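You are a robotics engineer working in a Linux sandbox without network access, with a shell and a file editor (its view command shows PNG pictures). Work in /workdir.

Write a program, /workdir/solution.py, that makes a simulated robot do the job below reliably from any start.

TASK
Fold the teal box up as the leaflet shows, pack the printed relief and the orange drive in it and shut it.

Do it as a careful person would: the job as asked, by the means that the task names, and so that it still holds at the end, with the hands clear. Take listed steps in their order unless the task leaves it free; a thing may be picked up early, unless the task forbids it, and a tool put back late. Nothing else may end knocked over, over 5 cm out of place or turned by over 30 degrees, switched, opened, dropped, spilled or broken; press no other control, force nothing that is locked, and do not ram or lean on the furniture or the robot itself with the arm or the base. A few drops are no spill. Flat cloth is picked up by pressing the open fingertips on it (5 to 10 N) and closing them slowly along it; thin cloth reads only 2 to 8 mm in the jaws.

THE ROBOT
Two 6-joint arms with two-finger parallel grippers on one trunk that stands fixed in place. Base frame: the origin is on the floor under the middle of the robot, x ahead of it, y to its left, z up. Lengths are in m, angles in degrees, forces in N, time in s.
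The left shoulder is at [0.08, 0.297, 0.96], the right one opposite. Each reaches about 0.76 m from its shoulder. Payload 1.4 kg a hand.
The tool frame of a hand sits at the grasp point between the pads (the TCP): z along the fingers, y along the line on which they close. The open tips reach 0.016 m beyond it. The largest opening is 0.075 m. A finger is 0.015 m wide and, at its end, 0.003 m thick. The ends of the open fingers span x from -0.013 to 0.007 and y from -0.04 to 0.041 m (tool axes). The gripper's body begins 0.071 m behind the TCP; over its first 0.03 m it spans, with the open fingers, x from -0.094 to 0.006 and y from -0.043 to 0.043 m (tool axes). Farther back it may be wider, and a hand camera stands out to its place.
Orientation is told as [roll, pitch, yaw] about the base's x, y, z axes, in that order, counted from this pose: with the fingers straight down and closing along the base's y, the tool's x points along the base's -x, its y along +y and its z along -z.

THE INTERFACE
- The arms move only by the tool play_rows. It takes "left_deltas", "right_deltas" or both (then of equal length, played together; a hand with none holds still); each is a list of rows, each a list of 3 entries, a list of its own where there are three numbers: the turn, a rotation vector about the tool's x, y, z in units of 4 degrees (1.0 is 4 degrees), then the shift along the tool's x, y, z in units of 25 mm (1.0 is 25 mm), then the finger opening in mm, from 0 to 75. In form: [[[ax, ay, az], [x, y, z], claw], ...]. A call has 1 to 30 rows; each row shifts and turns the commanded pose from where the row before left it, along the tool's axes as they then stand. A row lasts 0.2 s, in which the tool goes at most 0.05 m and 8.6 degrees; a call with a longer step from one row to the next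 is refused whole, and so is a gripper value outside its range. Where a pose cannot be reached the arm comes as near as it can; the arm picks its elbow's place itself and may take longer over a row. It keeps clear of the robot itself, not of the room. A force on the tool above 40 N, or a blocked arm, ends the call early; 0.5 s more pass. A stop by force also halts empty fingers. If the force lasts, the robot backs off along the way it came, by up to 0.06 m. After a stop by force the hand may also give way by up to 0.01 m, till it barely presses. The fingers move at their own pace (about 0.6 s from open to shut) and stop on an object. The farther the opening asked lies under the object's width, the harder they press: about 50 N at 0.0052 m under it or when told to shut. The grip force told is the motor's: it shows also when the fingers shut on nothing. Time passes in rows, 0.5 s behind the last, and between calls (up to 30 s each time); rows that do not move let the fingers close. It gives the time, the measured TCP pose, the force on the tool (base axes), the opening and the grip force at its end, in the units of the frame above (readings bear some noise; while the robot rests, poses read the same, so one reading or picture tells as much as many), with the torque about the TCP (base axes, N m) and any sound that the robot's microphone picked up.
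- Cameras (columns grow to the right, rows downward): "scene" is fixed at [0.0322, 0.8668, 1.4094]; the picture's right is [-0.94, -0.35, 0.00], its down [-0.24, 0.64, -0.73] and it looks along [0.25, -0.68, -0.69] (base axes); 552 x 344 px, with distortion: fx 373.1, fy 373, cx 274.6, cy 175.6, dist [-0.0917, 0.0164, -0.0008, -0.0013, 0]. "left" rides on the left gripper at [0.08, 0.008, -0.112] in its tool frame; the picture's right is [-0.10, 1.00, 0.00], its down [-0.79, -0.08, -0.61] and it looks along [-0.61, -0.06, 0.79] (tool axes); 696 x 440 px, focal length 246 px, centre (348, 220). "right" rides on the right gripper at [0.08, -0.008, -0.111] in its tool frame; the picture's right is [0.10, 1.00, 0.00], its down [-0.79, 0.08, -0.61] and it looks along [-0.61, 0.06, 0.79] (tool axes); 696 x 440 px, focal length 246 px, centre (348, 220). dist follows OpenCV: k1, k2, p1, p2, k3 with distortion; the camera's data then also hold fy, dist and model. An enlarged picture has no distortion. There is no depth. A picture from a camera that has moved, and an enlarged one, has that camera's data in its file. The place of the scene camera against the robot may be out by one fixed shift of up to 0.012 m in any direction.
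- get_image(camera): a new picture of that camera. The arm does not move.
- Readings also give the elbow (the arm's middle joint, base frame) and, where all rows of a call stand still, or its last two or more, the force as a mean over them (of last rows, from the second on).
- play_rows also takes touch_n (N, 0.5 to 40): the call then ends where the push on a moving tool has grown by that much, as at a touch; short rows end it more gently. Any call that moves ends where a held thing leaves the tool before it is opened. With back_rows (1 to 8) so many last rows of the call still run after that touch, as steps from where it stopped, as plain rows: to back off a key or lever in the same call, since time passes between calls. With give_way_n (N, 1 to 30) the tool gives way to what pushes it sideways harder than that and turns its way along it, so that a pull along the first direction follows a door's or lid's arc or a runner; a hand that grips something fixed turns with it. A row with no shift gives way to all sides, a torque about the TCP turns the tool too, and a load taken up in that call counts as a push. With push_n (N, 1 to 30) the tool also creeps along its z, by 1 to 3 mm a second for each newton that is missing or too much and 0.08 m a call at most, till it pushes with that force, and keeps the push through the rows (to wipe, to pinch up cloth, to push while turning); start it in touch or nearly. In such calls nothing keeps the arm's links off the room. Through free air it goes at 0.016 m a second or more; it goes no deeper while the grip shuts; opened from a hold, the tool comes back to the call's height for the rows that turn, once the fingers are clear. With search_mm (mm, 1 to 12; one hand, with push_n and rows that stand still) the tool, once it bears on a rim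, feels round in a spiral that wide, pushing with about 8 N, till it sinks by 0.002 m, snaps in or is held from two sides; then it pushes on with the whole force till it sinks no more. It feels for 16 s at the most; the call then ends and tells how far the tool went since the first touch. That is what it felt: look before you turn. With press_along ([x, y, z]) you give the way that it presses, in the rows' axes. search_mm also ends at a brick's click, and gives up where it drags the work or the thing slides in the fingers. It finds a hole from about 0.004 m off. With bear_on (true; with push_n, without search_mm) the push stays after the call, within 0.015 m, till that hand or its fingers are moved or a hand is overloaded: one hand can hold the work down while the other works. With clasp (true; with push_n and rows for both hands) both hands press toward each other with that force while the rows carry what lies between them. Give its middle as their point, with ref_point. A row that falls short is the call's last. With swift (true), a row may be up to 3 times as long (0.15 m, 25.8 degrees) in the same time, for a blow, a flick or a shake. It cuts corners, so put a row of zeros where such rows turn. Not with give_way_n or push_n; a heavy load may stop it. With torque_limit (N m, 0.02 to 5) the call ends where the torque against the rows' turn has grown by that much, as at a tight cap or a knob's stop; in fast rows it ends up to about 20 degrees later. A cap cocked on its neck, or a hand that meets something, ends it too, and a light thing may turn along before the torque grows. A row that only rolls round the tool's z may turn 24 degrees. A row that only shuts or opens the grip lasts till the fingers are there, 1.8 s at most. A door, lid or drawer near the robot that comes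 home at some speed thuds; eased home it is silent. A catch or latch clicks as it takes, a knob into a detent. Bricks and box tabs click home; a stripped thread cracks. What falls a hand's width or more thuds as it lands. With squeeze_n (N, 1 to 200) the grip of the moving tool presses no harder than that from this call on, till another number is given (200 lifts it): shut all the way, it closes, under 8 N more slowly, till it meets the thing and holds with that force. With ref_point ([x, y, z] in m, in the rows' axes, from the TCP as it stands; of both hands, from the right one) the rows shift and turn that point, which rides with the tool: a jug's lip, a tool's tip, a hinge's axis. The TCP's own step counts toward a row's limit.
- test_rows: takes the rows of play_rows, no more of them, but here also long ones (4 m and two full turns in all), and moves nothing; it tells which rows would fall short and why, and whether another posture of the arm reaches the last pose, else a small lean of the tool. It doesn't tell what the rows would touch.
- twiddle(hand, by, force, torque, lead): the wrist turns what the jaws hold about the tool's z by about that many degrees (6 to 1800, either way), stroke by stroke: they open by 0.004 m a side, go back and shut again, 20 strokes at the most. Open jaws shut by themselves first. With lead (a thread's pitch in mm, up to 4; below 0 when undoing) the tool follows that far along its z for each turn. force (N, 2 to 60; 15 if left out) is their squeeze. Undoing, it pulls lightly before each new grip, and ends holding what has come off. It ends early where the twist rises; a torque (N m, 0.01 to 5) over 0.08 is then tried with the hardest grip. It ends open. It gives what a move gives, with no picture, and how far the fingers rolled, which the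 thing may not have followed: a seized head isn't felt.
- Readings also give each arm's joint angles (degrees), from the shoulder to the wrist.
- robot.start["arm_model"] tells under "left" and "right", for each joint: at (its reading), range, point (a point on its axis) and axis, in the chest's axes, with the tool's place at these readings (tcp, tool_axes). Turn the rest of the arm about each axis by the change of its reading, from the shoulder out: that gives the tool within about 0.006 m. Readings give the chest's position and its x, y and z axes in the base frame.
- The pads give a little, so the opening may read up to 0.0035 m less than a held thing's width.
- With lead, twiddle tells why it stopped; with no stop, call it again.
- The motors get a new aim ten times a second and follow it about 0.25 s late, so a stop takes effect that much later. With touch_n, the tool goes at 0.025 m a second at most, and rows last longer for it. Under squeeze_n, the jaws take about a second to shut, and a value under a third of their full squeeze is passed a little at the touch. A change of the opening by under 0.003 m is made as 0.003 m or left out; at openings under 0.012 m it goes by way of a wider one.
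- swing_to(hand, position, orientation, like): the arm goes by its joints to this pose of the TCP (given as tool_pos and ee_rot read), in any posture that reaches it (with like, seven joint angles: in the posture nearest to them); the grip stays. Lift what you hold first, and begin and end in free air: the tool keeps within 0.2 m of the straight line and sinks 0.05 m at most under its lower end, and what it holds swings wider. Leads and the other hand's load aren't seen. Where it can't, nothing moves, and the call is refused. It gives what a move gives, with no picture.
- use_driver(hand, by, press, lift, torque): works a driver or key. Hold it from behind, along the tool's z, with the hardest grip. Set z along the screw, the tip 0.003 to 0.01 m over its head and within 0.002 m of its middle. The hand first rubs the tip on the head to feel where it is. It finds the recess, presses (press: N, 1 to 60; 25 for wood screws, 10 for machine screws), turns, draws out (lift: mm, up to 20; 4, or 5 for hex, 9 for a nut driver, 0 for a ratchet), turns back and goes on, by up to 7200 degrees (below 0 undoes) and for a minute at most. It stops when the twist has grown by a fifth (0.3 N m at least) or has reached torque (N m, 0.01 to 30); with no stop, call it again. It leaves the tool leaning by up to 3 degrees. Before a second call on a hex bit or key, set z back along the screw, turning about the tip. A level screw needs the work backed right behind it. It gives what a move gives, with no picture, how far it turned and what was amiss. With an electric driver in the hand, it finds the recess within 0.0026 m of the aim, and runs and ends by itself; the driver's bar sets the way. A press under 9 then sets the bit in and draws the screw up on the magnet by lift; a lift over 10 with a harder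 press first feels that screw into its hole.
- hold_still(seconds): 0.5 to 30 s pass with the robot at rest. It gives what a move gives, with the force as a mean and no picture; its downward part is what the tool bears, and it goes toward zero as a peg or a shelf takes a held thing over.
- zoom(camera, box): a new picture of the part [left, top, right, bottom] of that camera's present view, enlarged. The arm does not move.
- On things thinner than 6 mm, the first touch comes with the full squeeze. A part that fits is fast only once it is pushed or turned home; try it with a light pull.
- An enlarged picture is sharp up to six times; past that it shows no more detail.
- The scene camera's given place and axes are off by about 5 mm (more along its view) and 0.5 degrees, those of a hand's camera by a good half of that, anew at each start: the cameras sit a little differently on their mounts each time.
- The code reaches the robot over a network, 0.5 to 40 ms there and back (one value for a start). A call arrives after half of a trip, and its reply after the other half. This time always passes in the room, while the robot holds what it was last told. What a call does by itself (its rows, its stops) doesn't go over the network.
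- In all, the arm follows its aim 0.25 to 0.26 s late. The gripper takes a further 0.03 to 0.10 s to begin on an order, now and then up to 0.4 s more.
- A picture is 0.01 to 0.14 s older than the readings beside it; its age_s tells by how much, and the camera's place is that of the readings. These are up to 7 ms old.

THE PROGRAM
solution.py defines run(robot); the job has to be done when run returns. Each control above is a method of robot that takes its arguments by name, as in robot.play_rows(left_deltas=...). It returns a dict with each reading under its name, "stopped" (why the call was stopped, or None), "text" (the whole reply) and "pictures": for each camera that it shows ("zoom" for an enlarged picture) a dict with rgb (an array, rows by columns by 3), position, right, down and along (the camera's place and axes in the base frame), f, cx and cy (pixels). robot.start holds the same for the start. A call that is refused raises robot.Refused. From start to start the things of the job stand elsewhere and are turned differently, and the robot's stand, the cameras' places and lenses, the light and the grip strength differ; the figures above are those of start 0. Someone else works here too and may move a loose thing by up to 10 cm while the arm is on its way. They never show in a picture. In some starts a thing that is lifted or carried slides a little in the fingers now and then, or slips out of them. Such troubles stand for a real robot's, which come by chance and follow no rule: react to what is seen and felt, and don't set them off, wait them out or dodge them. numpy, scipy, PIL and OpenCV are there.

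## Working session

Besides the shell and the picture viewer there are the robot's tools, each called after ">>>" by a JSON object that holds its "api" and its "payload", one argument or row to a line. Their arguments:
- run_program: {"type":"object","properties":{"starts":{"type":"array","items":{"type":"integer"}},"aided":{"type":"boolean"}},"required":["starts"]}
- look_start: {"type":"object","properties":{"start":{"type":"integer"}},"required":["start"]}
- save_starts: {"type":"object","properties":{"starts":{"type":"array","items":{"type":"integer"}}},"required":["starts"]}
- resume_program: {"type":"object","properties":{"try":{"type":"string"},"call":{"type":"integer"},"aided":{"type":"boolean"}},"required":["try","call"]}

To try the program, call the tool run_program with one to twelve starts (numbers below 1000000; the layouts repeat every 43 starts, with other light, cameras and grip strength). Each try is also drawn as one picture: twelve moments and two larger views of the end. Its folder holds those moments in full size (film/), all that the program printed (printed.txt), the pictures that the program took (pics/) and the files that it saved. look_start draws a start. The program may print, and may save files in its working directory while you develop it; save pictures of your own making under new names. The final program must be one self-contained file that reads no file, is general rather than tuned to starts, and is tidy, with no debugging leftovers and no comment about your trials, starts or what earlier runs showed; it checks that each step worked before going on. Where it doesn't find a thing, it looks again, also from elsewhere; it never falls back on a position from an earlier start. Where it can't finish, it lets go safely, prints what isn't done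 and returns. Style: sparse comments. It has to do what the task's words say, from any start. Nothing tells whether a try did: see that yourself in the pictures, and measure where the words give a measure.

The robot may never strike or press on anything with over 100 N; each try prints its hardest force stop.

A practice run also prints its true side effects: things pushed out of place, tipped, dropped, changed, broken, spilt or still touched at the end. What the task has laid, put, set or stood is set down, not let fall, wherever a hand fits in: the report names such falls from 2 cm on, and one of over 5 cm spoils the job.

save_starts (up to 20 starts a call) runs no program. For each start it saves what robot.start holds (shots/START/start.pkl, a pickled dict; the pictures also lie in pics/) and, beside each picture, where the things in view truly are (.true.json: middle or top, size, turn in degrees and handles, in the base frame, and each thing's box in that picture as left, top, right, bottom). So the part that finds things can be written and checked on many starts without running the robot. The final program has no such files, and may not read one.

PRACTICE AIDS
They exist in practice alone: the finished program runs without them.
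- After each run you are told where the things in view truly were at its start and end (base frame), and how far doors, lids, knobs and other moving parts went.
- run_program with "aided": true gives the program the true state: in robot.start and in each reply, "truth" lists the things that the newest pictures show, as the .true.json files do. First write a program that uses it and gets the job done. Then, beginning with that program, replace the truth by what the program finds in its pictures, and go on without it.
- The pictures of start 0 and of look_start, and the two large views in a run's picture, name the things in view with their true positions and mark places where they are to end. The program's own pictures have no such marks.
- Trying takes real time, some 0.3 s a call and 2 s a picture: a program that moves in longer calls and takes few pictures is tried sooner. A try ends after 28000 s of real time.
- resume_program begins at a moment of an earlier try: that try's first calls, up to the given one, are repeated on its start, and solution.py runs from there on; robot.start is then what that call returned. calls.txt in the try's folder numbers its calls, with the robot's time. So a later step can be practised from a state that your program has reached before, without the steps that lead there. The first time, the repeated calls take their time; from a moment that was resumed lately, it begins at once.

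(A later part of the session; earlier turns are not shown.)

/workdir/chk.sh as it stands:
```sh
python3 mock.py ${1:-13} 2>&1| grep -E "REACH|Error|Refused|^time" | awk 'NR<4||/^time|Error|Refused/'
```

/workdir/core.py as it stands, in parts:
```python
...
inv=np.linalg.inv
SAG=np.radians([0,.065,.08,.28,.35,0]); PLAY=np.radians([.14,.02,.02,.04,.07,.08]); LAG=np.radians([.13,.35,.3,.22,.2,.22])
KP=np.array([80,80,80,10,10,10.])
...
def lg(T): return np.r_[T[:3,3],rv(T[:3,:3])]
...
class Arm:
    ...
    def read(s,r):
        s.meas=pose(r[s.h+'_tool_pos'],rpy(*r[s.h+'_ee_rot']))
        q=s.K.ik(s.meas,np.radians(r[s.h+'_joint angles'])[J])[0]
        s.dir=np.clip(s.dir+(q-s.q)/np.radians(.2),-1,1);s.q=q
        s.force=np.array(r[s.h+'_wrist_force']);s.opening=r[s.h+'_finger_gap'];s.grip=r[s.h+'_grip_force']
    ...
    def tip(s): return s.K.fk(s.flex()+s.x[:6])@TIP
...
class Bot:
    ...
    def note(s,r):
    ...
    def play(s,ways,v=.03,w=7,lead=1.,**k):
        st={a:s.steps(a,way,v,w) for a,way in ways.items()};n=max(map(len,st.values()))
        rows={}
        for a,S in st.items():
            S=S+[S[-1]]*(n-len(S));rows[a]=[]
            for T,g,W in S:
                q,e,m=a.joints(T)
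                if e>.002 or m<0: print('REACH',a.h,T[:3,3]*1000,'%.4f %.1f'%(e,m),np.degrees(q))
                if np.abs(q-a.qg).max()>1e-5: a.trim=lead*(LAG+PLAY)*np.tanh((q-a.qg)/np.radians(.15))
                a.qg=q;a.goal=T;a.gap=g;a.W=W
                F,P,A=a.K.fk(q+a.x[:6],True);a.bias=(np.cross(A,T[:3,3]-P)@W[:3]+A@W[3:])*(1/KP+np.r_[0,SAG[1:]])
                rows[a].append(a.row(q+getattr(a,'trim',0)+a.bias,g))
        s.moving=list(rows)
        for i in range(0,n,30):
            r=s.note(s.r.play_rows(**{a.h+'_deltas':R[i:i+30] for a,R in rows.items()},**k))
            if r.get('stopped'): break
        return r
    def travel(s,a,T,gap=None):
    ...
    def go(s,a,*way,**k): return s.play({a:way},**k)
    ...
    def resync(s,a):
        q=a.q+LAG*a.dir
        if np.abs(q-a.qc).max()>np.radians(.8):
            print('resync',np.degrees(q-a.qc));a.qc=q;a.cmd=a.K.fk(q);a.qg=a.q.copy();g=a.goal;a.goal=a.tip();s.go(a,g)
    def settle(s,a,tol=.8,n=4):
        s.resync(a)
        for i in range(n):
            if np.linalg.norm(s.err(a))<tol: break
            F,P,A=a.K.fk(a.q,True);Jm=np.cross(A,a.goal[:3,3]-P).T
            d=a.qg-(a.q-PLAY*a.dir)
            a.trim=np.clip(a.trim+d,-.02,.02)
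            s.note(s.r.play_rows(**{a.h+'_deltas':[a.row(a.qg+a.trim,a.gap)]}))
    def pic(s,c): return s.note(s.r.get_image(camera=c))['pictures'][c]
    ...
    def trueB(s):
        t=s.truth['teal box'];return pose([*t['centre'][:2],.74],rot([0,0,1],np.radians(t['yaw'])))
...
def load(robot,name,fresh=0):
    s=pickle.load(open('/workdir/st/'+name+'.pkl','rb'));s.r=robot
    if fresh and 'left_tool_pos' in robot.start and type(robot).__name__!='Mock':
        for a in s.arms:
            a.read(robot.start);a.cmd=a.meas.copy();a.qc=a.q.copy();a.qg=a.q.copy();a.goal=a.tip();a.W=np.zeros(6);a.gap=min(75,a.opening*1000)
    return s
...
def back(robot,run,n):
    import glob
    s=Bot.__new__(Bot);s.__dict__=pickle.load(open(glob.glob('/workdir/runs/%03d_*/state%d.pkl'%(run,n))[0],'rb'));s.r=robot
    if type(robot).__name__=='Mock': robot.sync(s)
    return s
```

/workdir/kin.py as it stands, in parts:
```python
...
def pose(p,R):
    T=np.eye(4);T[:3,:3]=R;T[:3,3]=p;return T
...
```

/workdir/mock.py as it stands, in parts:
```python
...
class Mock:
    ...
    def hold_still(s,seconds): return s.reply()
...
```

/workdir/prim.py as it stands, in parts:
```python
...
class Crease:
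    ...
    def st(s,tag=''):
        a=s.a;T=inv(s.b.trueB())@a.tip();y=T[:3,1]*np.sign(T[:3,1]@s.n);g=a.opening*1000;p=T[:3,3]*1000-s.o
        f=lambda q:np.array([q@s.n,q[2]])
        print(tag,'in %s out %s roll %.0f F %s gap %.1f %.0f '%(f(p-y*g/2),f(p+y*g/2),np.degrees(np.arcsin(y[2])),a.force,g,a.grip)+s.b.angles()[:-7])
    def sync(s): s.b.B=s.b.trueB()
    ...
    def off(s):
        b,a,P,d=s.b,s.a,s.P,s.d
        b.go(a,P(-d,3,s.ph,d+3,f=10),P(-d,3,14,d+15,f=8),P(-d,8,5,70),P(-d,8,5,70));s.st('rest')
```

>>> {"api": "resume_program", "payload": {
  "try": "runs/033_start13",
  "call": 101,
  "aided": true
}}

```text
start 13: the program ran to its end; ended at 360 s after 51 calls; force stops 0; side effects: none; picture: runs/035_start13/film.png
truly, at the start (base frame, m): teal box middle [0.419, 0.055, 0.741], turned -10.0 degrees; printed relief middle [0.403, -0.168, 0.752], turned 171.0 degrees; teal box inside top [0.419, 0.056, 0.743], turned -10.0 degrees; orange drive middle [0.538, -0.239, 0.749], turned 114.0 degrees; teal box left side middle [0.317, 0.073, 0.741], turned to 0.0 degrees (shut 90.0, open 0.0); teal box left back ear middle [0.337, 0.179, 0.741], turned to 0.0 degrees (shut 90.0, open 0.0); teal box left front ear middle [0.298, -0.035, 0.741], turned to -0.0 degrees (shut 90.0, open 0.0); teal box back wall middle [0.438, 0.161, 0.741], turned to -0.0 degrees (shut 90.0, open 0.0); teal box front wall middle [0.399, -0.052, 0.741], turned to -0.0 degrees (shut 90.0, open 0.0); teal box wall top middle [0.395, -0.076, 0.741], turned to 0.0 degrees (shut 90.0, open 0.0); teal box inner wall middle [0.39, -0.1, 0.741], turned to 0.0 degrees (shut 90.0, open 0.0); teal box right side middle [0.52, 0.036, 0.741], turned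 to 0.0 degrees (shut 90.0, open 0.0); teal box left lid wing middle [0.365, 0.282, 0.741], turned to 0.0 degrees (shut 90.0, open 0.0); teal box right back ear middle [0.539, 0.142, 0.741], turned to 0.0 degrees (shut 90.0, open 0.0); teal box lid middle [0.457, 0.262, 0.741], turned to 0.0 degrees (shut 90.0, open 0.0); teal box right front ear middle [0.5, -0.072, 0.741], turned to -0.0 degrees (shut 90.0, open 0.0)
truly, at the end (base frame, m): teal box middle [0.303, 0.111, 0.742], turned -3.0 degrees; printed relief middle [0.403, -0.168, 0.752], turned 171.0 degrees; teal box inside top [0.303, 0.113, 0.743], turned -3.0 degrees; orange drive middle [0.538, -0.239, 0.749], turned 114.0 degrees; teal box right lid wing middle [0.4, 0.321, 0.755], turned to 52.1 degrees (shut 90.0, open 0.0); teal box lid middle [0.312, 0.322, 0.741], turned to 0.0 degrees (shut 90.0, open 0.0); teal box right back ear middle [0.408, 0.214, 0.751], turned to 0.3 degrees (shut 90.0, open 0.0); teal box lid flap middle [0.317, 0.42, 0.742], turned to 0.9 degrees (shut 90.0, open 0.0); teal box back wall middle [0.308, 0.219, 0.742], turned to -0.1 degrees (shut 90.0, open 0.0); teal box left lid wing middle [0.219, 0.329, 0.742], turned to 0.4 degrees (shut 90.0, open 0.0); teal box right side middle [0.404, 0.106, 0.751], turned to 24.7 degrees (shut 90.0, open 0.0); teal box left side middle [0.2, 0.116, 0.742], turned to 0.2 degrees (shut 90.0, open 0.0); teal box right front ear middle [0.398, -0.004, 0.751], turned to 0.1 degrees (shut 90.0, open 0.0); teal box front wall middle [0.298, 0.003, 0.742], turned to 0.3 degrees (shut 90.0, open 0.0); teal box wall top middle [0.296, -0.022, 0.742], turned to 0.0 degrees (shut 90.0, open 0.0); teal box inner wall middle [0.295, -0.047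, 0.742], turned to -0.0 degrees (shut 90.0, open 0.0)
truly, parts that move: teal box left side turns from 90 (shut) to 0 (open) degrees: 0 at the start, 0 to 0.3 on the way, 0.2 at the end; teal box left back ear turns from 90 (shut) to 0 (open) degrees: 0 at the start, 0 to 0.3 on the way, 0.2 at the end; teal box left front ear turns from 90 (shut) to 0 (open) degrees: -0 at the start, -0 to -0 on the way, -0 at the end; teal box back wall turns from 90 (shut) to 0 (open) degrees: -0 at the start, -0.3 to 0.3 on the way, -0.1 at the end; teal box front wall turns from 90 (shut) to 0 (open) degrees: -0 at the start, -0 to 0.5 on the way, 0.3 at the end; teal box wall top turns from 90 (shut) to 0 (open) degrees: 0 at the start, 0 to 0 on the way, 0 at the end; teal box inner wall turns from 90 (shut) to 0 (open) degrees: 0 at the start, 0 to 0 on the way, -0 at the end; teal box right side turns from 90 (shut) to 0 (open) degrees: 0 at the start, 0 to 55.7 on the way, 24.7 at the end
resync [-0.   2.4 -1.3  2.8 -1.4 -0.6]
32.0 in [-26.8   4. ] out [38.  12.9] roll 8 F [ 0.7 -1.5 21.5] gap 65.4 6 rs=36 rlw=30 | box [0.344, 0.109, 0.741] -9.0
62.0 in [-23.4   3. ] out [27.7 26.4] roll 25 F [-0.6  0.7 18.3] gap 56.2 0 rs=56 rlw=30 | box [0.342, 0.109, 0.741] -9.0
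92.0 in [-1.1  3.3] out [34.2 23.5] roll 30 F [ 2.  -0.4 15.2] gap 40.7 3 rs=41 rlw=30 | box [0.326, 0.111, 0.741] -10.0
122.0 in [0.3 3.9] out [33.7 24. ] roll 31 F [ 3.8  0.6 15.7] gap 39.0 16 rs=42 rlw=30 | box [0.326, 0.111, 0.741] -10.0
137.0 in [0.4 4. ] out [33.6 24.3] roll 31 F [ 4.  -0.9 17.9] gap 39.0 16 rs=42 rlw=30 | box [0.326, 0.111, 0.741] -10.0
rest in [-9.3  6.3] out [60.7 12.1] roll 5 F [ 0.   0.4 -0.8] gap 70.3 0 rs=25 rlw=30 | box [0.322, 0.112, 0.742] -10.0
resync [-0.1  1.  -0.7  0.1 -0.2 -0.2]
30.0 in [-35.8   2.9] out [31.6  6.4] roll 3 F [ 1.6  0.5 16.9] gap 67.4 6 rs=25 lf=1 rlw=37 | box [0.322, 0.112, 0.742] -10.0
60.0 in [-31.5   3.3] out [24.2 19. ] roll 16 F [ 1.9 -0.8 18.2] gap 57.8 0 rs=25 lf=1 rlw=60 | box [0.322, 0.112, 0.742] -10.0
90.0 in [-23.8   2.3] out [17.8 22.1] roll 25 F [ 2.4 -0.5 15.9] gap 46.0 0 rs=25 lf=1 rlw=72 | box [0.32, 0.112, 0.742] -9.0
120.0 in [-0.5  2.3] out [27.9 18.5] roll 30 F [ 3.1 -0.5 14.8] gap 32.9 2 rs=25 lf=1 rlw=57 | box [0.312, 0.11, 0.742] -5.0
150.0 in [2.3 3.2] out [27.9 18.3] roll 30 F [ 4.8 -2.8 14.1] gap 29.8 14 rs=25 lf=1 rlw=56 | box [0.31, 0.11, 0.742] -5.0
170.0 in [2.6 3.3] out [27.8 18.9] roll 32 F [ 4.7 -2.6 15.4] gap 29.8 13 rs=25 lf=1 rlw=57 | box [0.308, 0.111, 0.742] -5.0
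rest in [-8.  7.] out [61.6 13.5] roll 5 F [-1.1  0.5  0.3] gap 70.1 0 rs=25 lf=1 rlw=34 | box [0.307, 0.11, 0.742] -5.0
resync [ 0.  -0.7  1.  -0.7 -0.1  0.1]
90.0 in [-30.3   3.2] out [27.7 10.9] roll 8 F [ 2.  -1.  15.6] gap 58.5 4 rs=25 lf=1 rlw=55 | box [0.306, 0.11, 0.742] -4.0
120.0 in [-22.6   2.9] out [15.3  7.8] roll 7 F [ 2.5 -0.6 17.9] gap 38.2 4 rs=25 lf=1 rlw=76 | box [0.306, 0.11, 0.742] -4.0
150.0 in [-22.4   3.2] out [12.8  7.7] roll 7 F [ 1.9  0.2 17.2] gap 35.5 2 rs=25 lf=1 rlw=80 | box [0.306, 0.11, 0.742] -4.0
170.0 in [-22.3   3.2] out [7.5 6.9] roll 7 F [ 1.4 -0.5 16.8] gap 30.0 2 rs=25 lf=1 rlw=90 | box [0.306, 0.11, 0.742] -4.0
rest in [-31.4   8.4] out [38.8 14.4] roll 5 F [-1.2  0.3  0.3] gap 70.5 0 rs=25 lf=1 rlw=52 | box [0.303, 0.111, 0.742] -3.0
```

```bash
cd /workdir; cat >> prim.py <<'E'
    def reach(s,d,h,ph):
        p=np.radians(ph);k=d*np.sin(p)+h+1.5*np.cos(p)
        return d*np.cos(p)+np.sqrt(max(s.L**2-k*k,16)),ph+np.degrees(np.arcsin(min(1,k/s.L)))
    def land(s,d,h,ph=0):
        b,a,P=s.b,s.a,s.P
        b.travel(a,P(-d,70,ph,75));b.resync(a);s.sync();b.go(a,P(-d,h+12,ph,75));b.settle(a);b.go(a,P(-d,7,ph,75),v=.008)
        b.go(a,P(-d,3,ph,75),P(-d,3,ph,75,f=5),v=.002)
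    def lift(s,N=20,top=28):
        b,a,P,L=s.b,s.a,s.P,s.L;d=70-L;s.land(d,0,-2);th=0
        for k in range(5):
            h=L*np.sin(np.radians(th));p0=-2.3 if k==0 else -1;g=s.reach(d,h,0)[0];S=(14,12,9,9,9)[k]
            way=[P(-d,3,p0,g-1,g-1,f=5)]*2 if k==0 else [P(-d,3,p0,min(g+2,75),f=N)]
            b.go(a,*way,P(-d,3,p0,g,g-1,f=N),*[P(-d,3,p0,g,g-12,f=N)]*3,squeeze_n=S);s.st('sq%d'%k)
            d+=np.clip(a.opening*1000+1-g,-6,3);way=[]
            for ph in np.linspace(0,top if k else 20,6)[1:]:
                g,t=s.reach(d,h,ph);way.append(P(-d,3,ph,g,g-8,f=N))
            b.go(a,*way);s.st('roll %.0f %.0f'%(g,t))
            if t-ph>52:
                e=d*np.cos(np.radians(ph))+1
                b.go(a,*[P(-d,3,ph,x,x-6,f=N) for x in np.linspace(g,e,6)[1:]],squeeze_n=12);s.st('slide');g=a.opening*1000
                if g<e+5: break
            th=4 if k==0 else t*(.42+t/1000)
            b.go(a,P(-d,3,ph,g+2,g+6,f=12),P(-d,3,ph*.75,g+6,g+10,f=12),P(-d,3,ph*.5,70,75,f=12),P(-d,3,ph*.25,75,f=12),P(-d,3,0,75,f=12));s.st('rest')
        way=[]
        for th in (125,135,145,155,165):
            t,p=np.radians([th,ph]);g=(d*np.sin(t)+1.5)/np.sin(t-p);way.append(P(-d,3,ph,g,max(g-4,0),f=N))
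        b.go(a,*way,squeeze_n=18);s.st('over');s.d,s.ph=d,ph
E
cat > solution.py <<'E'
import sys; sys.path.insert(0,'/workdir')
from prim import *
def run(robot):
    b=load(robot,'drag13',1);b.n=29;a=b.L;b.go(a,a.goal@pose([0,0,-.06],np.eye(3)))
    b.pic("scene");b.B=b.trueB()
    for o,n,L,sx in (([77.1,220],[1,0],33.5,-1),([81.5,30],[1,0],41.8,1),([-81.5,30],[-1,0],41.8,-1)):
        c=Crease(b,a,o,n,L,sx=sx);c.lift()
        if L<40:
            for i in range(2): b.note(robot.hold_still(seconds=30))
        c.off();b.go(a,a.goal@pose([0,0,-.06],np.eye(3)))
E
sh chk.sh
```

```text
time 117.90000000000079
```

>>> {"api": "resume_program", "payload": {
  "try": "runs/017_start13",
  "call": 29,
  "aided": true
}}

```text
start 13: the program ran to its end; ended at 269 s after 76 calls; force stops 0; side effects: none; picture: runs/036_start13/film.png
truly, at the start (base frame, m): teal box middle [0.419, 0.055, 0.741], turned -10.0 degrees; printed relief middle [0.403, -0.168, 0.752], turned 171.0 degrees; teal box inside top [0.419, 0.056, 0.743], turned -10.0 degrees; orange drive middle [0.538, -0.239, 0.749], turned 114.0 degrees; teal box left side middle [0.317, 0.073, 0.741], turned to 0.0 degrees (shut 90.0, open 0.0); teal box left back ear middle [0.337, 0.179, 0.741], turned to 0.0 degrees (shut 90.0, open 0.0); teal box left front ear middle [0.298, -0.035, 0.741], turned to -0.0 degrees (shut 90.0, open 0.0); teal box back wall middle [0.438, 0.161, 0.741], turned to -0.0 degrees (shut 90.0, open 0.0); teal box front wall middle [0.399, -0.052, 0.741], turned to -0.0 degrees (shut 90.0, open 0.0); teal box wall top middle [0.395, -0.076, 0.741], turned to 0.0 degrees (shut 90.0, open 0.0); teal box inner wall middle [0.39, -0.1, 0.741],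 turned to 0.0 degrees (shut 90.0, open 0.0); teal box right side middle [0.52, 0.036, 0.741], turned to 0.0 degrees (shut 90.0, open 0.0); teal box left lid wing middle [0.365, 0.282, 0.741], turned to 0.0 degrees (shut 90.0, open 0.0); teal box right back ear middle [0.539, 0.142, 0.741], turned to 0.0 degrees (shut 90.0, open 0.0); teal box lid middle [0.457, 0.262, 0.741], turned to 0.0 degrees (shut 90.0, open 0.0); teal box right front ear middle [0.5, -0.072, 0.741], turned to -0.0 degrees (shut 90.0, open 0.0)
truly, at the end (base frame, m): teal box middle [0.373, 0.106, 0.741], turned -15.0 degrees; printed relief middle [0.403, -0.168, 0.752], turned 171.0 degrees; teal box inside top [0.373, 0.108, 0.743], turned -15.0 degrees; orange drive middle [0.538, -0.239, 0.749], turned 114.0 degrees; teal box left side middle [0.275, 0.132, 0.751], turned to 26.6 degrees (shut 90.0, open 0.0); teal box left back ear middle [0.303, 0.236, 0.751], turned to 0.2 degrees (shut 90.0, open 0.0); teal box back wall middle [0.401, 0.211, 0.742], turned to 0.1 degrees (shut 90.0, open 0.0); teal box left front ear middle [0.247, 0.025, 0.751], turned to 0.3 degrees (shut 90.0, open 0.0); teal box front wall middle [0.345, 0.002, 0.742], turned to 0.7 degrees (shut 90.0, open 0.0); teal box left lid wing middle [0.337, 0.337, 0.742], turned to 0.2 degrees (shut 90.0, open 0.0); teal box wall top middle [0.339, -0.022, 0.742], turned to -0.0 degrees (shut 90.0, open 0.0); teal box lid middle [0.427, 0.311, 0.742], turned to -0.1 degrees (shut 90.0, open 0.0); teal box right side middle [0.473, 0.08, 0.743], turned to 5.2 degrees (shut 90.0, open 0.0); teal box right back ear middle [0.5, 0.184, 0.743], turned to 0.1 degrees (shut 90.0, open 0.0); teal box inner wall middle [0.333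, -0.046, 0.742], turned to -0.0 degrees (shut 90.0, open 0.0); teal box right front ear middle [0.444, -0.027, 0.744], turned to 0.2 degrees (shut 90.0, open 0.0)
truly, parts that move: teal box left side turns from 90 (shut) to 0 (open) degrees: 0 at the start, 0 to 75.1 on the way, 26.6 at the end; teal box left back ear turns from 90 (shut) to 0 (open) degrees: 0 at the start, 0 to 0.2 on the way, 0.2 at the end; teal box left front ear turns from 90 (shut) to 0 (open) degrees: -0 at the start, -0 to 0.3 on the way, 0.3 at the end; teal box back wall turns from 90 (shut) to 0 (open) degrees: -0 at the start, -0.2 to 0.3 on the way, 0.1 at the end; teal box front wall turns from 90 (shut) to 0 (open) degrees: -0 at the start, -0 to 0.9 on the way, 0.7 at the end; teal box wall top turns from 90 (shut) to 0 (open) degrees: 0 at the start, 0 to 0 on the way, -0 at the end; teal box inner wall turns from 90 (shut) to 0 (open) degrees: 0 at the start, 0 to 0 on the way, -0 at the end; teal box right side turns from 90 (shut) to 0 (open) degrees: 0 at the start, 0 to 5.2 on the way, 5.2 at the end
.0 0 rs=5 | box [0.381, 0.108, 0.741] -14.0
rest in [-32.5   2.1] out [37.5  5.2] roll 2 F [-1.2  0.7  1.2] gap 70.1 0 rs=5 | box [0.37, 0.11, 0.741] -14.0
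resync [-0.8  0.4 -1.   3.8 -2.2 -1.3]
sq0 in [-24.2   3.3] out [42.7  1.4] roll -2 F [ 0.6 -0.9 23.1] gap 66.9 15 rs=5 | box [0.368, 0.11, 0.741] -14.0
roll 65 34 in [-24.4   4.7] out [34.1 26.1] roll 20 F [-0.3 -0.8 20.9] gap 62.3 10 ls=34 rs=5 | box [0.368, 0.11, 0.741] -14.0
rest in [-24.8   3.6] out [50.1  4.2] roll 0 F [-0.8 -0.4 15.3] gap 74.9 0 ls=12 rs=5 | box [0.368, 0.11, 0.741] -14.0
sq1 in [-23.5   3.8] out [41.3  3.2] roll -1 F [-0.5 -0.3 24.2] gap 64.8 12 ls=12 rs=5 | box [0.368, 0.11, 0.741] -14.0
roll 60 50 in [-22.2   5.1] out [26.8 32.1] roll 29 F [-1.2  0.7 21.8] gap 55.9 8 ls=58 rs=5 | box [0.368, 0.11, 0.741] -14.0
rest in [-22.8   3.5] out [52.1  4.3] roll 1 F [ 0.   0.  14.4] gap 74.9 0 ls=25 rs=5 | box [0.368, 0.11, 0.741] -14.0
sq2 in [-23.1   3.8] out [37.5  3.6] roll -0 F [-2.  -0.1 24.3] gap 60.6 7 ls=25 rs=5 | box [0.366, 0.109, 0.741] -15.0
roll 51 72 in [-20.8   5. ] out [22.6 28.9] roll 29 F [-1.   0.3 21.6] gap 49.6 5 ls=72 rs=5 | box [0.366, 0.109, 0.741] -15.0
rest in [-18.2   3.4] out [56.7  5. ] roll 1 F [-1.3 -0.9 16.1] gap 74.9 0 ls=33 rs=5 | box [0.368, 0.109, 0.741] -15.0
sq3 in [-15.5   3.9] out [35.4  4.3] roll 0 F [-1.4 -1.4 25.2] gap 50.9 10 ls=34 rs=5 | box [0.367, 0.108, 0.741] -15.0
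roll 40 84 in [-12.2   5.3] out [23.1 25.4] roll 30 F [-0.5  1.9 22.7] gap 40.7 7 ls=75 rs=5 | box [0.367, 0.108, 0.741] -15.0
slide in [1.2 5.6] out [29.1 23.5] roll 33 F [-2.8  1.5 21.1] gap 33.1 11 ls=69 rs=5 | box [0.374, 0.106, 0.741] -15.0
rest in [-1.4  3.3] out [73.2  6.7] roll 3 F [-3.3 -2.1 20.8] gap 74.7 0 ls=34 rs=5 | box [0.374, 0.106, 0.741] -15.0
sq4 in [-1.4  3.7] out [36.6  4.3] roll 1 F [-2.8 -0.4 25. ] gap 38.0 0 ls=34 rs=5 | box [0.373, 0.106, 0.741] -15.0
roll 33 86 in [0.2 5.2] out [29.7 22.1] roll 30 F [-0.1 -1.  22. ] gap 34.0 6 ls=65 rs=5 | box [0.373, 0.106, 0.741] -15.0
slide in [0.6 5.3] out [29.2 23.1] roll 32 F [-3.3  0.6 23.1] gap 33.8 10 ls=67 rs=5 | box [0.373, 0.106, 0.741] -15.0
rest in [-1.4  3.9] out [73.5  6.4] roll 2 F [-0.7 -1.1 13.3] gap 74.9 0 ls=31 fw=1 rs=5 | box [0.373, 0.106, 0.741] -15.0
over in [-0.2  5.4] out [26.8 22.7] roll 33 F [-3.3  1.  19.7] gap 32.1 0 ls=31 fw=1 rs=5 | box [0.372, 0.106, 0.741] -15.0
rest in [-4.7  3.7] out [64.8 11.1] roll 6 F [ 1.  -0.9 -0.4] gap 69.9 0 ls=27 fw=1 rs=5 | box [0.373, 0.106, 0.741] -15.0
```

```bash
cd /workdir; cut -c1-130 runs/036_start13/printed.txt | head -42
```

```text
sq0 in [-31.6   3. ] out [37.   1.5] roll -1 F [-1.1 -0.9 18.1] gap 68.6 14 rlw=1 | box [0.38, 0.109, 0.742] -14.0
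roll 64 44 in [-30.5   3.6] out [23.1 23.4] roll 20 F [ 2.   0.6 17.4] gap 57.2 0  | box [0.38, 0.109, 0.742] -14.0
rest in [-31.8   2.1] out [42.4  2.7] roll 0 F [-2.2  0.5  9.9] gap 74.3 0  | box [0.38, 0.109, 0.742] -14.0
sq1 in [-28.6   3.2] out [30.1  3. ] roll -0 F [-1.7  0.3 17.9] gap 58.7 4  | box [0.381, 0.109, 0.742] -14.0
roll 55 60 in [-29.2   3.3] out [12.4 24.9] roll 27 F [ 1.6  0.6 15.8] gap 46.9 0  | box [0.382, 0.109, 0.742] -14.0
rest in [-29.1   2. ] out [45.9  2.5] roll 0 F [-1.6  1.  10. ] gap 75.0 0  | box [0.382, 0.109, 0.742] -14.0
sq2 in [-28.6   2.9] out [19.7  2.8] roll -0 F [-0.4 -0.6 18.3] gap 48.3 4  | box [0.383, 0.11, 0.742] -15.0
roll 38 87 in [-28.    2.8] out [-1.3 16.4] roll 27 F [ 1.  -0.1 18. ] gap 30.0 0  | box [0.383, 0.11, 0.742] -15.0
slide in [-26.2   3.3] out [-11.5  11.1] roll 28 F [ 1.7 -0.1 16.5] gap 16.7 0  | box [0.384, 0.11, 0.742] -15.0
over in [-27.1   2.7] out [-17.8   7.8] roll 28 F [ 3.6 -0.8 16.7] gap 10.6 0  | box [0.384, 0.11, 0.742] -15.0
rest in [-24.   13.2] out [45.2 19.8] roll 5 F [ 1.4  1.  -1.6] gap 69.5 0  | box [0.381, 0.11, 0.742] -14.0
sq0 in [-25.1   4. ] out [42.7  2.1] roll -2 F [ 1.1  0.6 19.6] gap 67.8 14  | box [0.382, 0.11, 0.741] -14.0
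roll 66 35 in [-24.8   4.6] out [31.3 25.6] roll 20 F [ 0.8 -0.8 18.1] gap 59.9 0 rs=3 | box [0.382, 0.109, 0.741] -14.0
rest in [-25.2   3.3] out [49.5  4.2] roll 1 F [-1.   1.1 10.7] gap 74.7 0 rs=3 | box [0.382, 0.109, 0.741] -14.0
sq1 in [-24.9   4.1] out [42.7  4.2] roll 0 F [ 1.4  0.  19.3] gap 67.6 13 rs=4 | box [0.383, 0.109, 0.741] -14.0
roll 62 52 in [-26.3   3.3] out [22.2 29.5] roll 28 F [-0.2 -2.3 17.6] gap 55.1 0 rs=5 | box [0.383, 0.109, 0.741] -14.0
rest in [-26.2   3.2] out [48.8  4.7] roll 1 F [-1.6  0.8 10.2] gap 75.0 0 rs=5 | box [0.383, 0.109, 0.741] -14.0
sq2 in [-24.6   4.2] out [43.2  4.9] roll 1 F [ 0.2  0.  18.8] gap 67.8 11 rs=5 | box [0.384, 0.108, 0.741] -14.0
roll 52 80 in [-25.9   3.6] out [18.6 28.8] roll 30 F [ 3.6 -0.6 15. ] gap 51.1 0 rs=5 | box [0.384, 0.108, 0.741] -14.0
rest in [-26.1   3.1] out [48.8  4.9] roll 1 F [-1.4  0.4 10.2] gap 74.9 0 rs=5 | box [0.383, 0.108, 0.741] -14.0
sq3 in [-24.2   4.2] out [43.4  5.6] roll 1 F [ 1.3 -0.6 19.3] gap 67.6 10 rs=5 | box [0.384, 0.108, 0.741] -14.0
STOP stopped in row 5 (left hand): the arm was blocked (hand on something outside); the commanded pose is now the measured one
roll 33 118 in [-18.9   7.1] out [15.1 29.4] roll 33 F [ 0.8 -0.1 -1.1] gap 40.7 0 rs=5 | box [0.383, 0.108, 0.741] -14.0
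STOP stopped in row 8 (left hand): the arm was blocked (hand on something outside); the commanded pose is now the measured one
slide in [-19.3   6.8] out [ 3.2 20.2] roll 31 F [ 0.4  0.1 -0.1] gap 26.2 0 rs=5 | box [0.382, 0.108, 0.741] -14.0
STOP stopped in row 8 (left hand): the arm was blocked (hand on something outside); the commanded pose is now the measured one
over in [-15.6   9. ] out [-6.3 14.8] roll 32 F [0.5 0.2 0. ] gap 11.0 0 rs=5 | box [0.381, 0.108, 0.741] -14.0
rest in [-32.5   2.1] out [37.5  5.2] roll 2 F [-1.2  0.7  1.2] gap 70.1 0 rs=5 | box [0.37, 0.11, 0.741] -14.0
resync [-0.8  0.4 -1.   3.8 -2.2 -1.3]
sq0 in [-24.2   3.3] out [42.7  1.4] roll -2 F [ 0.6 -0.9 23.1] gap 66.9 15 rs=5 | box [0.368, 0.11, 0.741] -14.0
roll 65 34 in [-24.4   4.7] out [34.1 26.1] roll 20 F [-0.3 -0.8 20.9] gap 62.3 10 ls=34 rs=5 | box [0.368, 0.11, 0.741] -14.0
rest in [-24.8   3.6] out [50.1  4.2] roll 0 F [-0.8 -0.4 15.3] gap 74.9 0 ls=12 rs=5 | box [0.368, 0.11, 0.741] -14.0
sq1 in [-23.5   3.8] out [41.3  3.2] roll -1 F [-0.5 -0.3 24.2] gap 64.8 12 ls=12 rs=5 | box [0.368, 0.11, 0.741] -14.0
roll 60 50 in [-22.2   5.1] out [26.8 32.1] roll 29 F [-1.2  0.7 21.8] gap 55.9 8 ls=58 rs=5 | box [0.368, 0.11, 0.741] -14.0
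rest in [-22.8   3.5] out [52.1  4.3] roll 1 F [ 0.   0.  14.4] gap 74.9 0 ls=25 rs=5 | box [0.368, 0.11, 0.741] -14.0
sq2 in [-23.1   3.8] out [37.5  3.6] roll -0 F [-2.  -0.1 24.3] gap 60.6 7 ls=25 rs=5 | box [0.366, 0.109, 0.741] -15.0
roll 51 72 in [-20.8   5. ] out [22.6 28.9] roll 29 F [-1.   0.3 21.6] gap 49.6 5 ls=72 rs=5 | box [0.366, 0.109, 0.741] -15.0
rest in [-18.2   3.4] out [56.7  5. ] roll 1 F [-1.3 -0.9 16.1] gap 74.9 0 ls=33 rs=5 | box [0.368, 0.109, 0.741] -15.0
sq3 in [-15.5   3.9] out [35.4  4.3] roll 0 F [-1.4 -1.4 25.2] gap 50.9 10 ls=34 rs=5 | box [0.367, 0.108, 0.741] -15.0
roll 40 84 in [-12.2   5.3] out [23.1 25.4] roll 30 F [-0.5  1.9 22.7] gap 40.7 7 ls=75 rs=5 | box [0.367, 0.108, 0.741] -15.0
slide in [1.2 5.6] out [29.1 23.5] roll 33 F [-2.8  1.5 21.1] gap 33.1 11 ls=69 rs=5 | box [0.374, 0.106, 0.741] -15.0
rest in [-1.4  3.3] out [73.2  6.7] roll 3 F [-3.3 -2.1 20.8] gap 74.7 0 ls=34 rs=5 | box [0.374, 0.106, 0.741] -15.0
```

```bash
cd /workdir; cat > /tmp/e.py <<'E'
import sys,glob;sys.path.insert(0,'/workdir')
from prim import *
class Mock:
    def sync(s,b): pass
o=[]
for run in (33,34,35,36):
  for n in range(150):
    try: b=back(Mock(),run,n)
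    except IndexError: continue
    a=b.L;d=lg(inv(a.meas)@a.cmd);o.append((np.linalg.norm(d[:3])*1000,np.degrees(np.linalg.norm(d[3:])),np.degrees(np.abs(a.qc-a.q).max()),run,n))
o=np.array(o)
for k in range(3): print(o[np.argsort(-o[:,k])[:5]])
E
python3 /tmp/e.py; grep -n "play_rows" runs/036_start13/calls.txt | sed -n 28,42p
```

```text
[[116.2  22.   12.6  35.  117. ]
 [115.8  20.6   9.8  33.   80. ]
 [115.4  21.   10.9  36.   48. ]
 [113.2  21.6  12.5  35.  116. ]
 [112.9  20.9  11.3  36.   49. ]]
[[ 89.8  75.1  60.5  33.   84. ]
 [ 81.8  74.8  60.   33.   65. ]
 [ 85.7  74.7  60.3  36.   53. ]
 [ 80.4  73.5  57.7  34.  118. ]
 [ 78.5  72.7  56.8  35.  120. ]]
[[ 89.8  75.1  60.5  33.   84. ]
 [ 85.7  74.7  60.3  36.   53. ]
 [ 81.8  74.8  60.   33.   65. ]
 [ 80.4  73.5  57.7  34.  118. ]
 [ 78.5  72.7  56.8  35.  120. ]]
42:42 67.0 s play_rows
43:43 68.6 s play_rows
44:44 70.3 s play_rows
45:45 73.1 s play_rows
46:46 74.6 s play_rows
47:47 76.7 s play_rows
48:48 78.5 s play_rows
51:51 141.4 s play_rows
52:52 142.4 s play_rows
53:53 149.0 s play_rows
54:54 153.8 s play_rows
55:55 154.8 s play_rows
56:56 155.5 s play_rows
57:57 156.2 s play_rows
58:58 156.9 s play_rows
```

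```bash
cd /workdir
python3 - <<'E'
s=open('core.py').read()
s=s.replace("""a.bias=(np.cross(A,T[:3,3]-P)@W[:3]+A@W[3:])*(1/KP+np.r_[0,SAG[1:]])
""","""Jv=np.cross(A,T[:3,3]-P);a.bias=(Jv@W[:3]+A@W[3:])*(1/KP+np.r_[0,SAG[1:]])
                a.bias*=min(1,.095/(np.linalg.norm(a.bias@Jv)+1e-9))
""")
open('core.py','w').write(s)
s=open('prim.py').read()
s=s[:s.index('    def lift(')]+'''    def roll(s):
        y=(inv(s.b.B)@s.a.tip())[:3,1];return np.degrees(np.arcsin(y[2]*np.sign(y@s.n)))
    def level(s,d):
        ph=-2.6
        for i in range(4):
            s.b.go(s.a,s.P(-d,3,ph,75,f=16,both=1));m=s.roll();print('level %.1f %.1f'%(ph,m))
            if abs(m-ph)<.45: break
            ph=m
        return m
    def lift(s,N=18,top=28):
        b,a,P,L=s.b,s.a,s.P,s.L;d=70-L;s.land(d,0,-2.6);p0=s.level(d)-.5;th=0
        for k in range(5):
            h=L*np.sin(np.radians(th));g=s.reach(d,h,0)[0];S=(14,9,8,8,8)[k]
            b.go(a,P(-d,3,p0,75,f=N),P(-d,3,p0,g,g-1,f=N),*[P(-d,3,p0,g,g-12,f=N)]*3,squeeze_n=S);s.st('sq%d'%k)
            d+=np.clip(a.opening*1000+1-g,-8,3);way=[]
            for ph in np.linspace(0,top,7)[1:]:
                g,t=s.reach(d,h,ph)
                if t-ph>65: g=max(g-8,d*np.cos(np.radians(ph))+2)
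                way.append(P(-d,3,ph,g,g-9,f=N))
            b.go(a,*way);s.st('roll %.0f %.0f'%(g,t));e=d*np.cos(np.radians(ph))+2
            if t-ph>60:
                b.go(a,*[P(-d,3,ph,x,x-6,f=N) for x in np.linspace(g,e,4)[1:]]);s.st('slide');g=a.opening*1000
                if g<e+5: break
            th=t*(.40+t/1000);p0=0
            b.go(a,P(-d,3,ph,min(g+10,75),75,f=12),P(-d,3,ph,min(g+20,75),75,f=10),P(-d,3,ph,75,f=8),P(-d,3,ph/2,75,f=6),P(-d,3,2,75,f=2),P(-d,7,0,75));s.st('rest')
            d=min(72-L*np.cos(np.radians(th-4)),45);b.go(a,P(-d,7,0,75),P(-d,3,0,75),P(-d,3,0,75,f=5),v=.003)
        way=[]
        for th in (125,135,145,155,165):
            t,p=np.radians([th,ph]);g=(d*np.sin(t)+1.5)/np.sin(t-p);way.append(P(-d,3,ph,g,max(g-4,0),f=N))
        b.go(a,*way,squeeze_n=16);s.st('over');s.d,s.ph=d,ph
'''
open('prim.py','w').write(s)
E
sh chk.sh
```

```text
REACH left [468.1 107.4 733.2] 0.0076 -0.1 [ 28.7  82.5  24.3  88.1  87.  -76.7]
time 125.80000000000088
```

>>> {"api": "resume_program", "payload": {
  "try": "runs/017_start13",
  "call": 29,
  "aided": true
}}

```text
start 13: the program ran to its end; ended at 261 s after 87 calls; force stops 0; side effects: none; picture: runs/037_start13/film.png
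truly, at the start (base frame, m): teal box middle [0.419, 0.055, 0.741], turned -10.0 degrees; printed relief middle [0.403, -0.168, 0.752], turned 171.0 degrees; teal box inside top [0.419, 0.056, 0.743], turned -10.0 degrees; orange drive middle [0.538, -0.239, 0.749], turned 114.0 degrees; teal box left side middle [0.317, 0.073, 0.741], turned to 0.0 degrees (shut 90.0, open 0.0); teal box left back ear middle [0.337, 0.179, 0.741], turned to 0.0 degrees (shut 90.0, open 0.0); teal box left front ear middle [0.298, -0.035, 0.741], turned to -0.0 degrees (shut 90.0, open 0.0); teal box back wall middle [0.438, 0.161, 0.741], turned to -0.0 degrees (shut 90.0, open 0.0); teal box front wall middle [0.399, -0.052, 0.741], turned to -0.0 degrees (shut 90.0, open 0.0); teal box wall top middle [0.395, -0.076, 0.741], turned to 0.0 degrees (shut 90.0, open 0.0); teal box inner wall middle [0.39, -0.1, 0.741], turned to 0.0 degrees (shut 90.0, open 0.0); teal box right side middle [0.52, 0.036, 0.741], turned to 0.0 degrees (shut 90.0, open 0.0); teal box left lid wing middle [0.365, 0.282, 0.741], turned to 0.0 degrees (shut 90.0, open 0.0); teal box right back ear middle [0.539, 0.142, 0.741], turned to 0.0 degrees (shut 90.0, open 0.0); teal box lid middle [0.457, 0.262, 0.741], turned to 0.0 degrees (shut 90.0, open 0.0); teal box right front ear middle [0.5, -0.072, 0.741], turned to -0.0 degrees (shut 90.0, open 0.0)
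truly, at the end (base frame, m): teal box middle [0.401, 0.105, 0.741], turned -14.0 degrees; printed relief middle [0.403, -0.168, 0.752], turned 171.0 degrees; teal box inside top [0.402, 0.107, 0.743], turned -14.0 degrees; orange drive middle [0.538, -0.239, 0.749], turned 114.0 degrees; teal box left side middle [0.316, 0.126, 0.762], turned to 72.7 degrees (shut 90.0, open 0.0); teal box left back ear middle [0.342, 0.231, 0.762], turned to -1.3 degrees (shut 90.0, open 0.0); teal box back wall middle [0.428, 0.21, 0.742], turned to 0.0 degrees (shut 90.0, open 0.0); teal box left front ear middle [0.289, 0.019, 0.762], turned to -1.3 degrees (shut 90.0, open 0.0); teal box front wall middle [0.375, 0.0, 0.742], turned to 0.2 degrees (shut 90.0, open 0.0); teal box left lid wing middle [0.362, 0.335, 0.742], turned to 0.1 degrees (shut 90.0, open 0.0); teal box right side middle [0.502, 0.08, 0.742], turned to 0.1 degrees (shut 90.0, open 0.0); teal box wall top middle [0.369, -0.024, 0.742], turned to 0.0 degrees (shut 90.0, open 0.0); teal box lid middle [0.452, 0.31, 0.742], turned to -0.0 degrees (shut 90.0, open 0.0); teal box right back ear middle [0.527, 0.185, 0.742], turned to 0.6 degrees (shut 90.0, open 0.0); teal box inner wall middle [0.363, -0.048, 0.742], turned to 0.0 degrees (shut 90.0, open 0.0); teal box right front ear middle [0.475, -0.027, 0.742], turned to 0.5 degrees (shut 90.0, open 0.0)
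truly, parts that move: teal box left side turns from 90 (shut) to 0 (open) degrees: 0 at the start, 0 to 135 on the way, 72.7 at the end; teal box left back ear turns from 90 (shut) to 0 (open) degrees: 0 at the start, -2.1 to 0.1 on the way, -1.3 at the end; teal box left front ear turns from 90 (shut) to 0 (open) degrees: -0 at the start, -2.1 to 0.5 on the way, -1.3 at the end; teal box back wall turns from 90 (shut) to 0 (open) degrees: -0 at the start, -0.1 to 0.2 on the way, 0 at the end; teal box front wall turns from 90 (shut) to 0 (open) degrees: -0 at the start, -0 to 0.6 on the way, 0.2 at the end; teal box wall top turns from 90 (shut) to 0 (open) degrees: 0 at the start, 0 to 0 on the way, 0 at the end; teal box inner wall turns from 90 (shut) to 0 (open) degrees: 0 at the start, 0 to 0 on the way, 0 at the end; teal box right side turns from 90 (shut) to 0 (open) degrees: 0 at the start, 0 to 0.1 on the way, 0.1 at the end
1 rlw=4 | box [0.393, 0.107, 0.741] -14.0
roll 29 118 in [-45.1   4.1] out [-28.1  13. ] roll 27 F [ 1.3  0.4 11.6] gap 19.2 0 rbe=1 rlw=4 | box [0.396, 0.106, 0.741] -14.0
slide in [-45.4   3.9] out [-25.4  14.4] roll 28 F [-0.5 -0.3 14.7] gap 22.6 0 rbe=1 rlw=4 | box [0.396, 0.106, 0.741] -14.0
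over in [-45.2   4.1] out [-35.9   9.1] roll 28 F [ 0.6 -0.4 12.7] gap 10.6 0 rbe=1 rlw=4 | box [0.398, 0.105, 0.741] -14.0
rest in [-47.8   8.7] out [22.2 15.1] roll 5 F [ 0.1 -0.3  0.4] gap 70.3 0 rbe=1 rlw=4 | box [0.397, 0.105, 0.742] -14.0
resync [ 0.2 -0.5  1.2 -1.3 -0.3 -0.1]
level -2.6 -2.1
level -2.1 -1.8
sq0 in [-24.2   4.2] out [41.5  2.7] roll -1 F [-1.4  0.2 20.4] gap 65.7 14 ls=1 rbe=1 | box [0.396, 0.105, 0.741] -14.0
roll 62 46 in [-22.7   5. ] out [24.4 31. ] roll 29 F [-1.   0.4 18.1] gap 53.8 0 ls=15 rbe=1 | box [0.395, 0.105, 0.741] -14.0
rest in [-25.9   8.8] out [49.1  9.6] roll 1 F [ 0.2  0.1 -0.8] gap 75.0 0 ls=15 rbe=1 | box [0.395, 0.105, 0.741] -14.0
sq1 in [-30.5   4.2] out [40.4  5.5] roll 1 F [-2.1 -0.9 19.7] gap 70.9 12 ls=16 rbe=1 | box [0.395, 0.105, 0.741] -14.0
roll 57 77 in [-27.2   5.2] out [23.6 34.7] roll 30 F [ 0.6  0.4 17.6] gap 58.7 5 ls=63 rbe=1 | box [0.395, 0.105, 0.741] -14.0
rest in [-32.3   8.8] out [42.7  9.4] roll 0 F [ 0.5 -0.3 -0.5] gap 75.0 0 ls=28 rbe=1 | box [0.398, 0.104, 0.741] -14.0
sq2 in [-33.8   4.1] out [37.1  5.3] roll 1 F [-1.6 -1.4 20.6] gap 70.9 7 ls=30 rbe=1 | box [0.398, 0.104, 0.741] -14.0
roll 37 118 in [-30.3   5.6] out [15.8 34.6] roll 32 F [-1.7  1.  16.5] gap 54.5 5 ls=79 rbe=1 | box [0.398, 0.104, 0.741] -14.0
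slide in [-30.5   5.5] out [15.6 34.5] roll 32 F [-0.6 -0.5 19. ] gap 54.5 6 ls=79 rbe=1 | box [0.398, 0.104, 0.741] -14.0
rest in [-36.4   8.7] out [38.3  9.2] roll 0 F [ 0.9 -1.3 -0.1] gap 74.7 0 ls=40 rbe=1 | box [0.399, 0.105, 0.741] -14.0
sq3 in [-37.7   4.2] out [11.9  4.4] roll 0 F [ 0.4 -1.2 15.9] gap 49.6 4 ls=73 fw=1 rbe=1 | box [0.399, 0.104, 0.741] -14.0
roll 35 118 in [-35.8   5.2] out [-11.8  17.5] roll 27 F [ 1.5 -0.3 18.2] gap 27.0 3 ls=132 rbe=1 | box [0.399, 0.104, 0.741] -14.0
slide in [-35.8   5. ] out [-9.1 18.7] roll 27 F [ 0.2 -0.8 17.8] gap 30.0 2 ls=123 rbe=1 | box [0.399, 0.104, 0.741] -14.0
over in [-19.    5.6] out [-7.3 12.7] roll 31 F [ 0.5 -0.8 16.5] gap 13.7 4 ls=135 lbe=-2 lfe=-2 rbe=1 | box [0.399, 0.104, 0.741] -14.0
rest in [-31.4   8.7] out [38.  15.6] roll 6 F [ 1.   0.5 -0.6] gap 69.7 0 ls=73 lbe=-1 lfe=-1 rbe=1 | box [0.401, 0.105, 0.741] -14.0
```

```bash
cd /workdir; cut -c1-125 runs/037_start13/printed.txt | sed 's/| box.*//' | head -50
```

```text
resync [ 0.1 -0.8  0.6 -0.3  0.5  0.2]
resync [ 0.3  0.6 -1.   0.7 -0.4 -0.2]
level -2.6 -2.3
sq0 in [-36.    2.4] out [37.  -0.3] roll -2 F [ 1.7  0.5 17.2] gap 73.0 15 rlw=1 
roll 62 64 in [-35.2   3.2] out [11.7 28.7] roll 29 F [ 3.1 -0.2 13.3] gap 53.4 0 rlw=4 
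rest in [-42.3   8.7] out [32.4  8.5] roll -0 F [-2.4  0.7 -0.8] gap 74.7 0 rlw=4 
sq1 in [-41.8   2.7] out [19.   2.3] roll -0 F [-2.5 -1.4 16.2] gap 60.8 6  
roll 32 118 in [-42.6   3.2] out [-21.8  13.9] roll 27 F [ 0.4  0.4 15.8] gap 23.4 0 rlw=3 
slide in [-42.9   3.1] out [-19.9  14.8] roll 27 F [ 0.2  0.8 15.7] gap 25.8 0 rlw=3 
over in [-41.9   3. ] out [-29.6   9.5] roll 28 F [-1.1  0.9 14.7] gap 13.9 0 rlw=3 
rest in [-41.9   8.5] out [28.  14.4] roll 5 F [ 0.2 -0.7  0.5] gap 70.1 0 rlw=4 
resync [-0.2  0.6 -0.9  0.6  0.4  0.5]
level -2.6 -2.0
level -2.0 -1.5
level -1.5 -0.9
level -0.9 -0.5
sq0 in [-24.4   3.8] out [33.9  3.5] roll -0 F [-1.3  1.1 16.3] gap 58.3 6 rbe=1 rlw=4 
roll 58 43 in [-23.7   4.2] out [19.2 26.5] roll 28 F [ 0.   0.3 14.9] gap 48.3 0 fw=1 rbe=1 rfe=1 rlw=4 
rest in [-25.8   6.5] out [49.2  6.6] roll 0 F [-1.4  0.1  0.5] gap 75.0 0 fw=1 rbe=1 rlw=4 
sq1 in [-31.7   3.6] out [26.8  3.5] roll -0 F [-2.8  1.4 17.4] gap 58.5 4 fw=1 rbe=1 rlw=4 
roll 54 67 in [-31.3   4.5] out [ 8.4 24.7] roll 27 F [ 0.9 -0.4 15.3] gap 44.5 0 fw=1 rbe=1 rlw=4 
rest in [-32.    7.8] out [42.7  8. ] roll 0 F [-1.4  0.6  0.4] gap 74.7 0 fw=1 rbe=1 rlw=4 
sq2 in [-39.3   3.5] out [18.1  3.4] roll -0 F [-1.4  0.6 19.6] gap 57.4 4 fw=1 rbe=1 rlw=4 
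roll 46 86 in [-36.8   4.5] out [-4.3 21. ] roll 27 F [-0.4 -0.1 16.3] gap 36.5 0 rbe=1 rlw=4 
rest in [-35.1   8.4] out [39.8  8.7] roll 0 F [ 0.  -0.9 -0.5] gap 75.0 0 rbe=1 rlw=4 
sq3 in [-46.3   3.6] out [10.9  3.7] roll 0 F [-1.   0.6 17.4] gap 57.2 0 fw=1 rbe=1 rlw=4 
roll 29 118 in [-45.1   4.1] out [-28.1  13. ] roll 27 F [ 1.3  0.4 11.6] gap 19.2 0 rbe=1 rlw=4 
slide in [-45.4   3.9] out [-25.4  14.4] roll 28 F [-0.5 -0.3 14.7] gap 22.6 0 rbe=1 rlw=4 
over in [-45.2   4.1] out [-35.9   9.1] roll 28 F [ 0.6 -0.4 12.7] gap 10.6 0 rbe=1 rlw=4 
rest in [-47.8   8.7] out [22.2 15.1] roll 5 F [ 0.1 -0.3  0.4] gap 70.3 0 rbe=1 rlw=4 
resync [ 0.2 -0.5  1.2 -1.3 -0.3 -0.1]
level -2.6 -2.1
level -2.1 -1.8
sq0 in [-24.2   4.2] out [41.5  2.7] roll -1 F [-1.4  0.2 20.4] gap 65.7 14 ls=1 rbe=1 
roll 62 46 in [-22.7   5. ] out [24.4 31. ] roll 29 F [-1.   0.4 18.1] gap 53.8 0 ls=15 rbe=1 
rest in [-25.9   8.8] out [49.1  9.6] roll 1 F [ 0.2  0.1 -0.8] gap 75.0 0 ls=15 rbe=1 
sq1 in [-30.5   4.2] out [40.4  5.5] roll 1 F [-2.1 -0.9 19.7] gap 70.9 12 ls=16 rbe=1 
roll 57 77 in [-27.2   5.2] out [23.6 34.7] roll 30 F [ 0.6  0.4 17.6] gap 58.7 5 ls=63 rbe=1 
rest in [-32.3   8.8] out [42.7  9.4] roll 0 F [ 0.5 -0.3 -0.5] gap 75.0 0 ls=28 rbe=1 
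sq2 in [-33.8   4.1] out [37.1  5.3] roll 1 F [-1.6 -1.4 20.6] gap 70.9 7 ls=30 rbe=1 
roll 37 118 in [-30.3   5.6] out [15.8 34.6] roll 32 F [-1.7  1.  16.5] gap 54.5 5 ls=79 rbe=1 
slide in [-30.5   5.5] out [15.6 34.5] roll 32 F [-0.6 -0.5 19. ] gap 54.5 6 ls=79 rbe=1 
rest in [-36.4   8.7] out [38.3  9.2] roll 0 F [ 0.9 -1.3 -0.1] gap 74.7 0 ls=40 rbe=1 
sq3 in [-37.7   4.2] out [11.9  4.4] roll 0 F [ 0.4 -1.2 15.9] gap 49.6 4 ls=73 fw=1 rbe=1 
roll 35 118 in [-35.8   5.2] out [-11.8  17.5] roll 27 F [ 1.5 -0.3 18.2] gap 27.0 3 ls=132 rbe=1 
slide in [-35.8   5. ] out [-9.1 18.7] roll 27 F [ 0.2 -0.8 17.8] gap 30.0 2 ls=123 rbe=1 
over in [-19.    5.6] out [-7.3 12.7] roll 31 F [ 0.5 -0.8 16.5] gap 13.7 4 ls=135 lbe=-2 lfe=-2 rbe=1 
rest in [-31.4   8.7] out [38.  15.6] roll 6 F [ 1.   0.5 -0.6] gap 69.7 0 ls=73 lbe=-1 lfe=-1 rbe=1 
```

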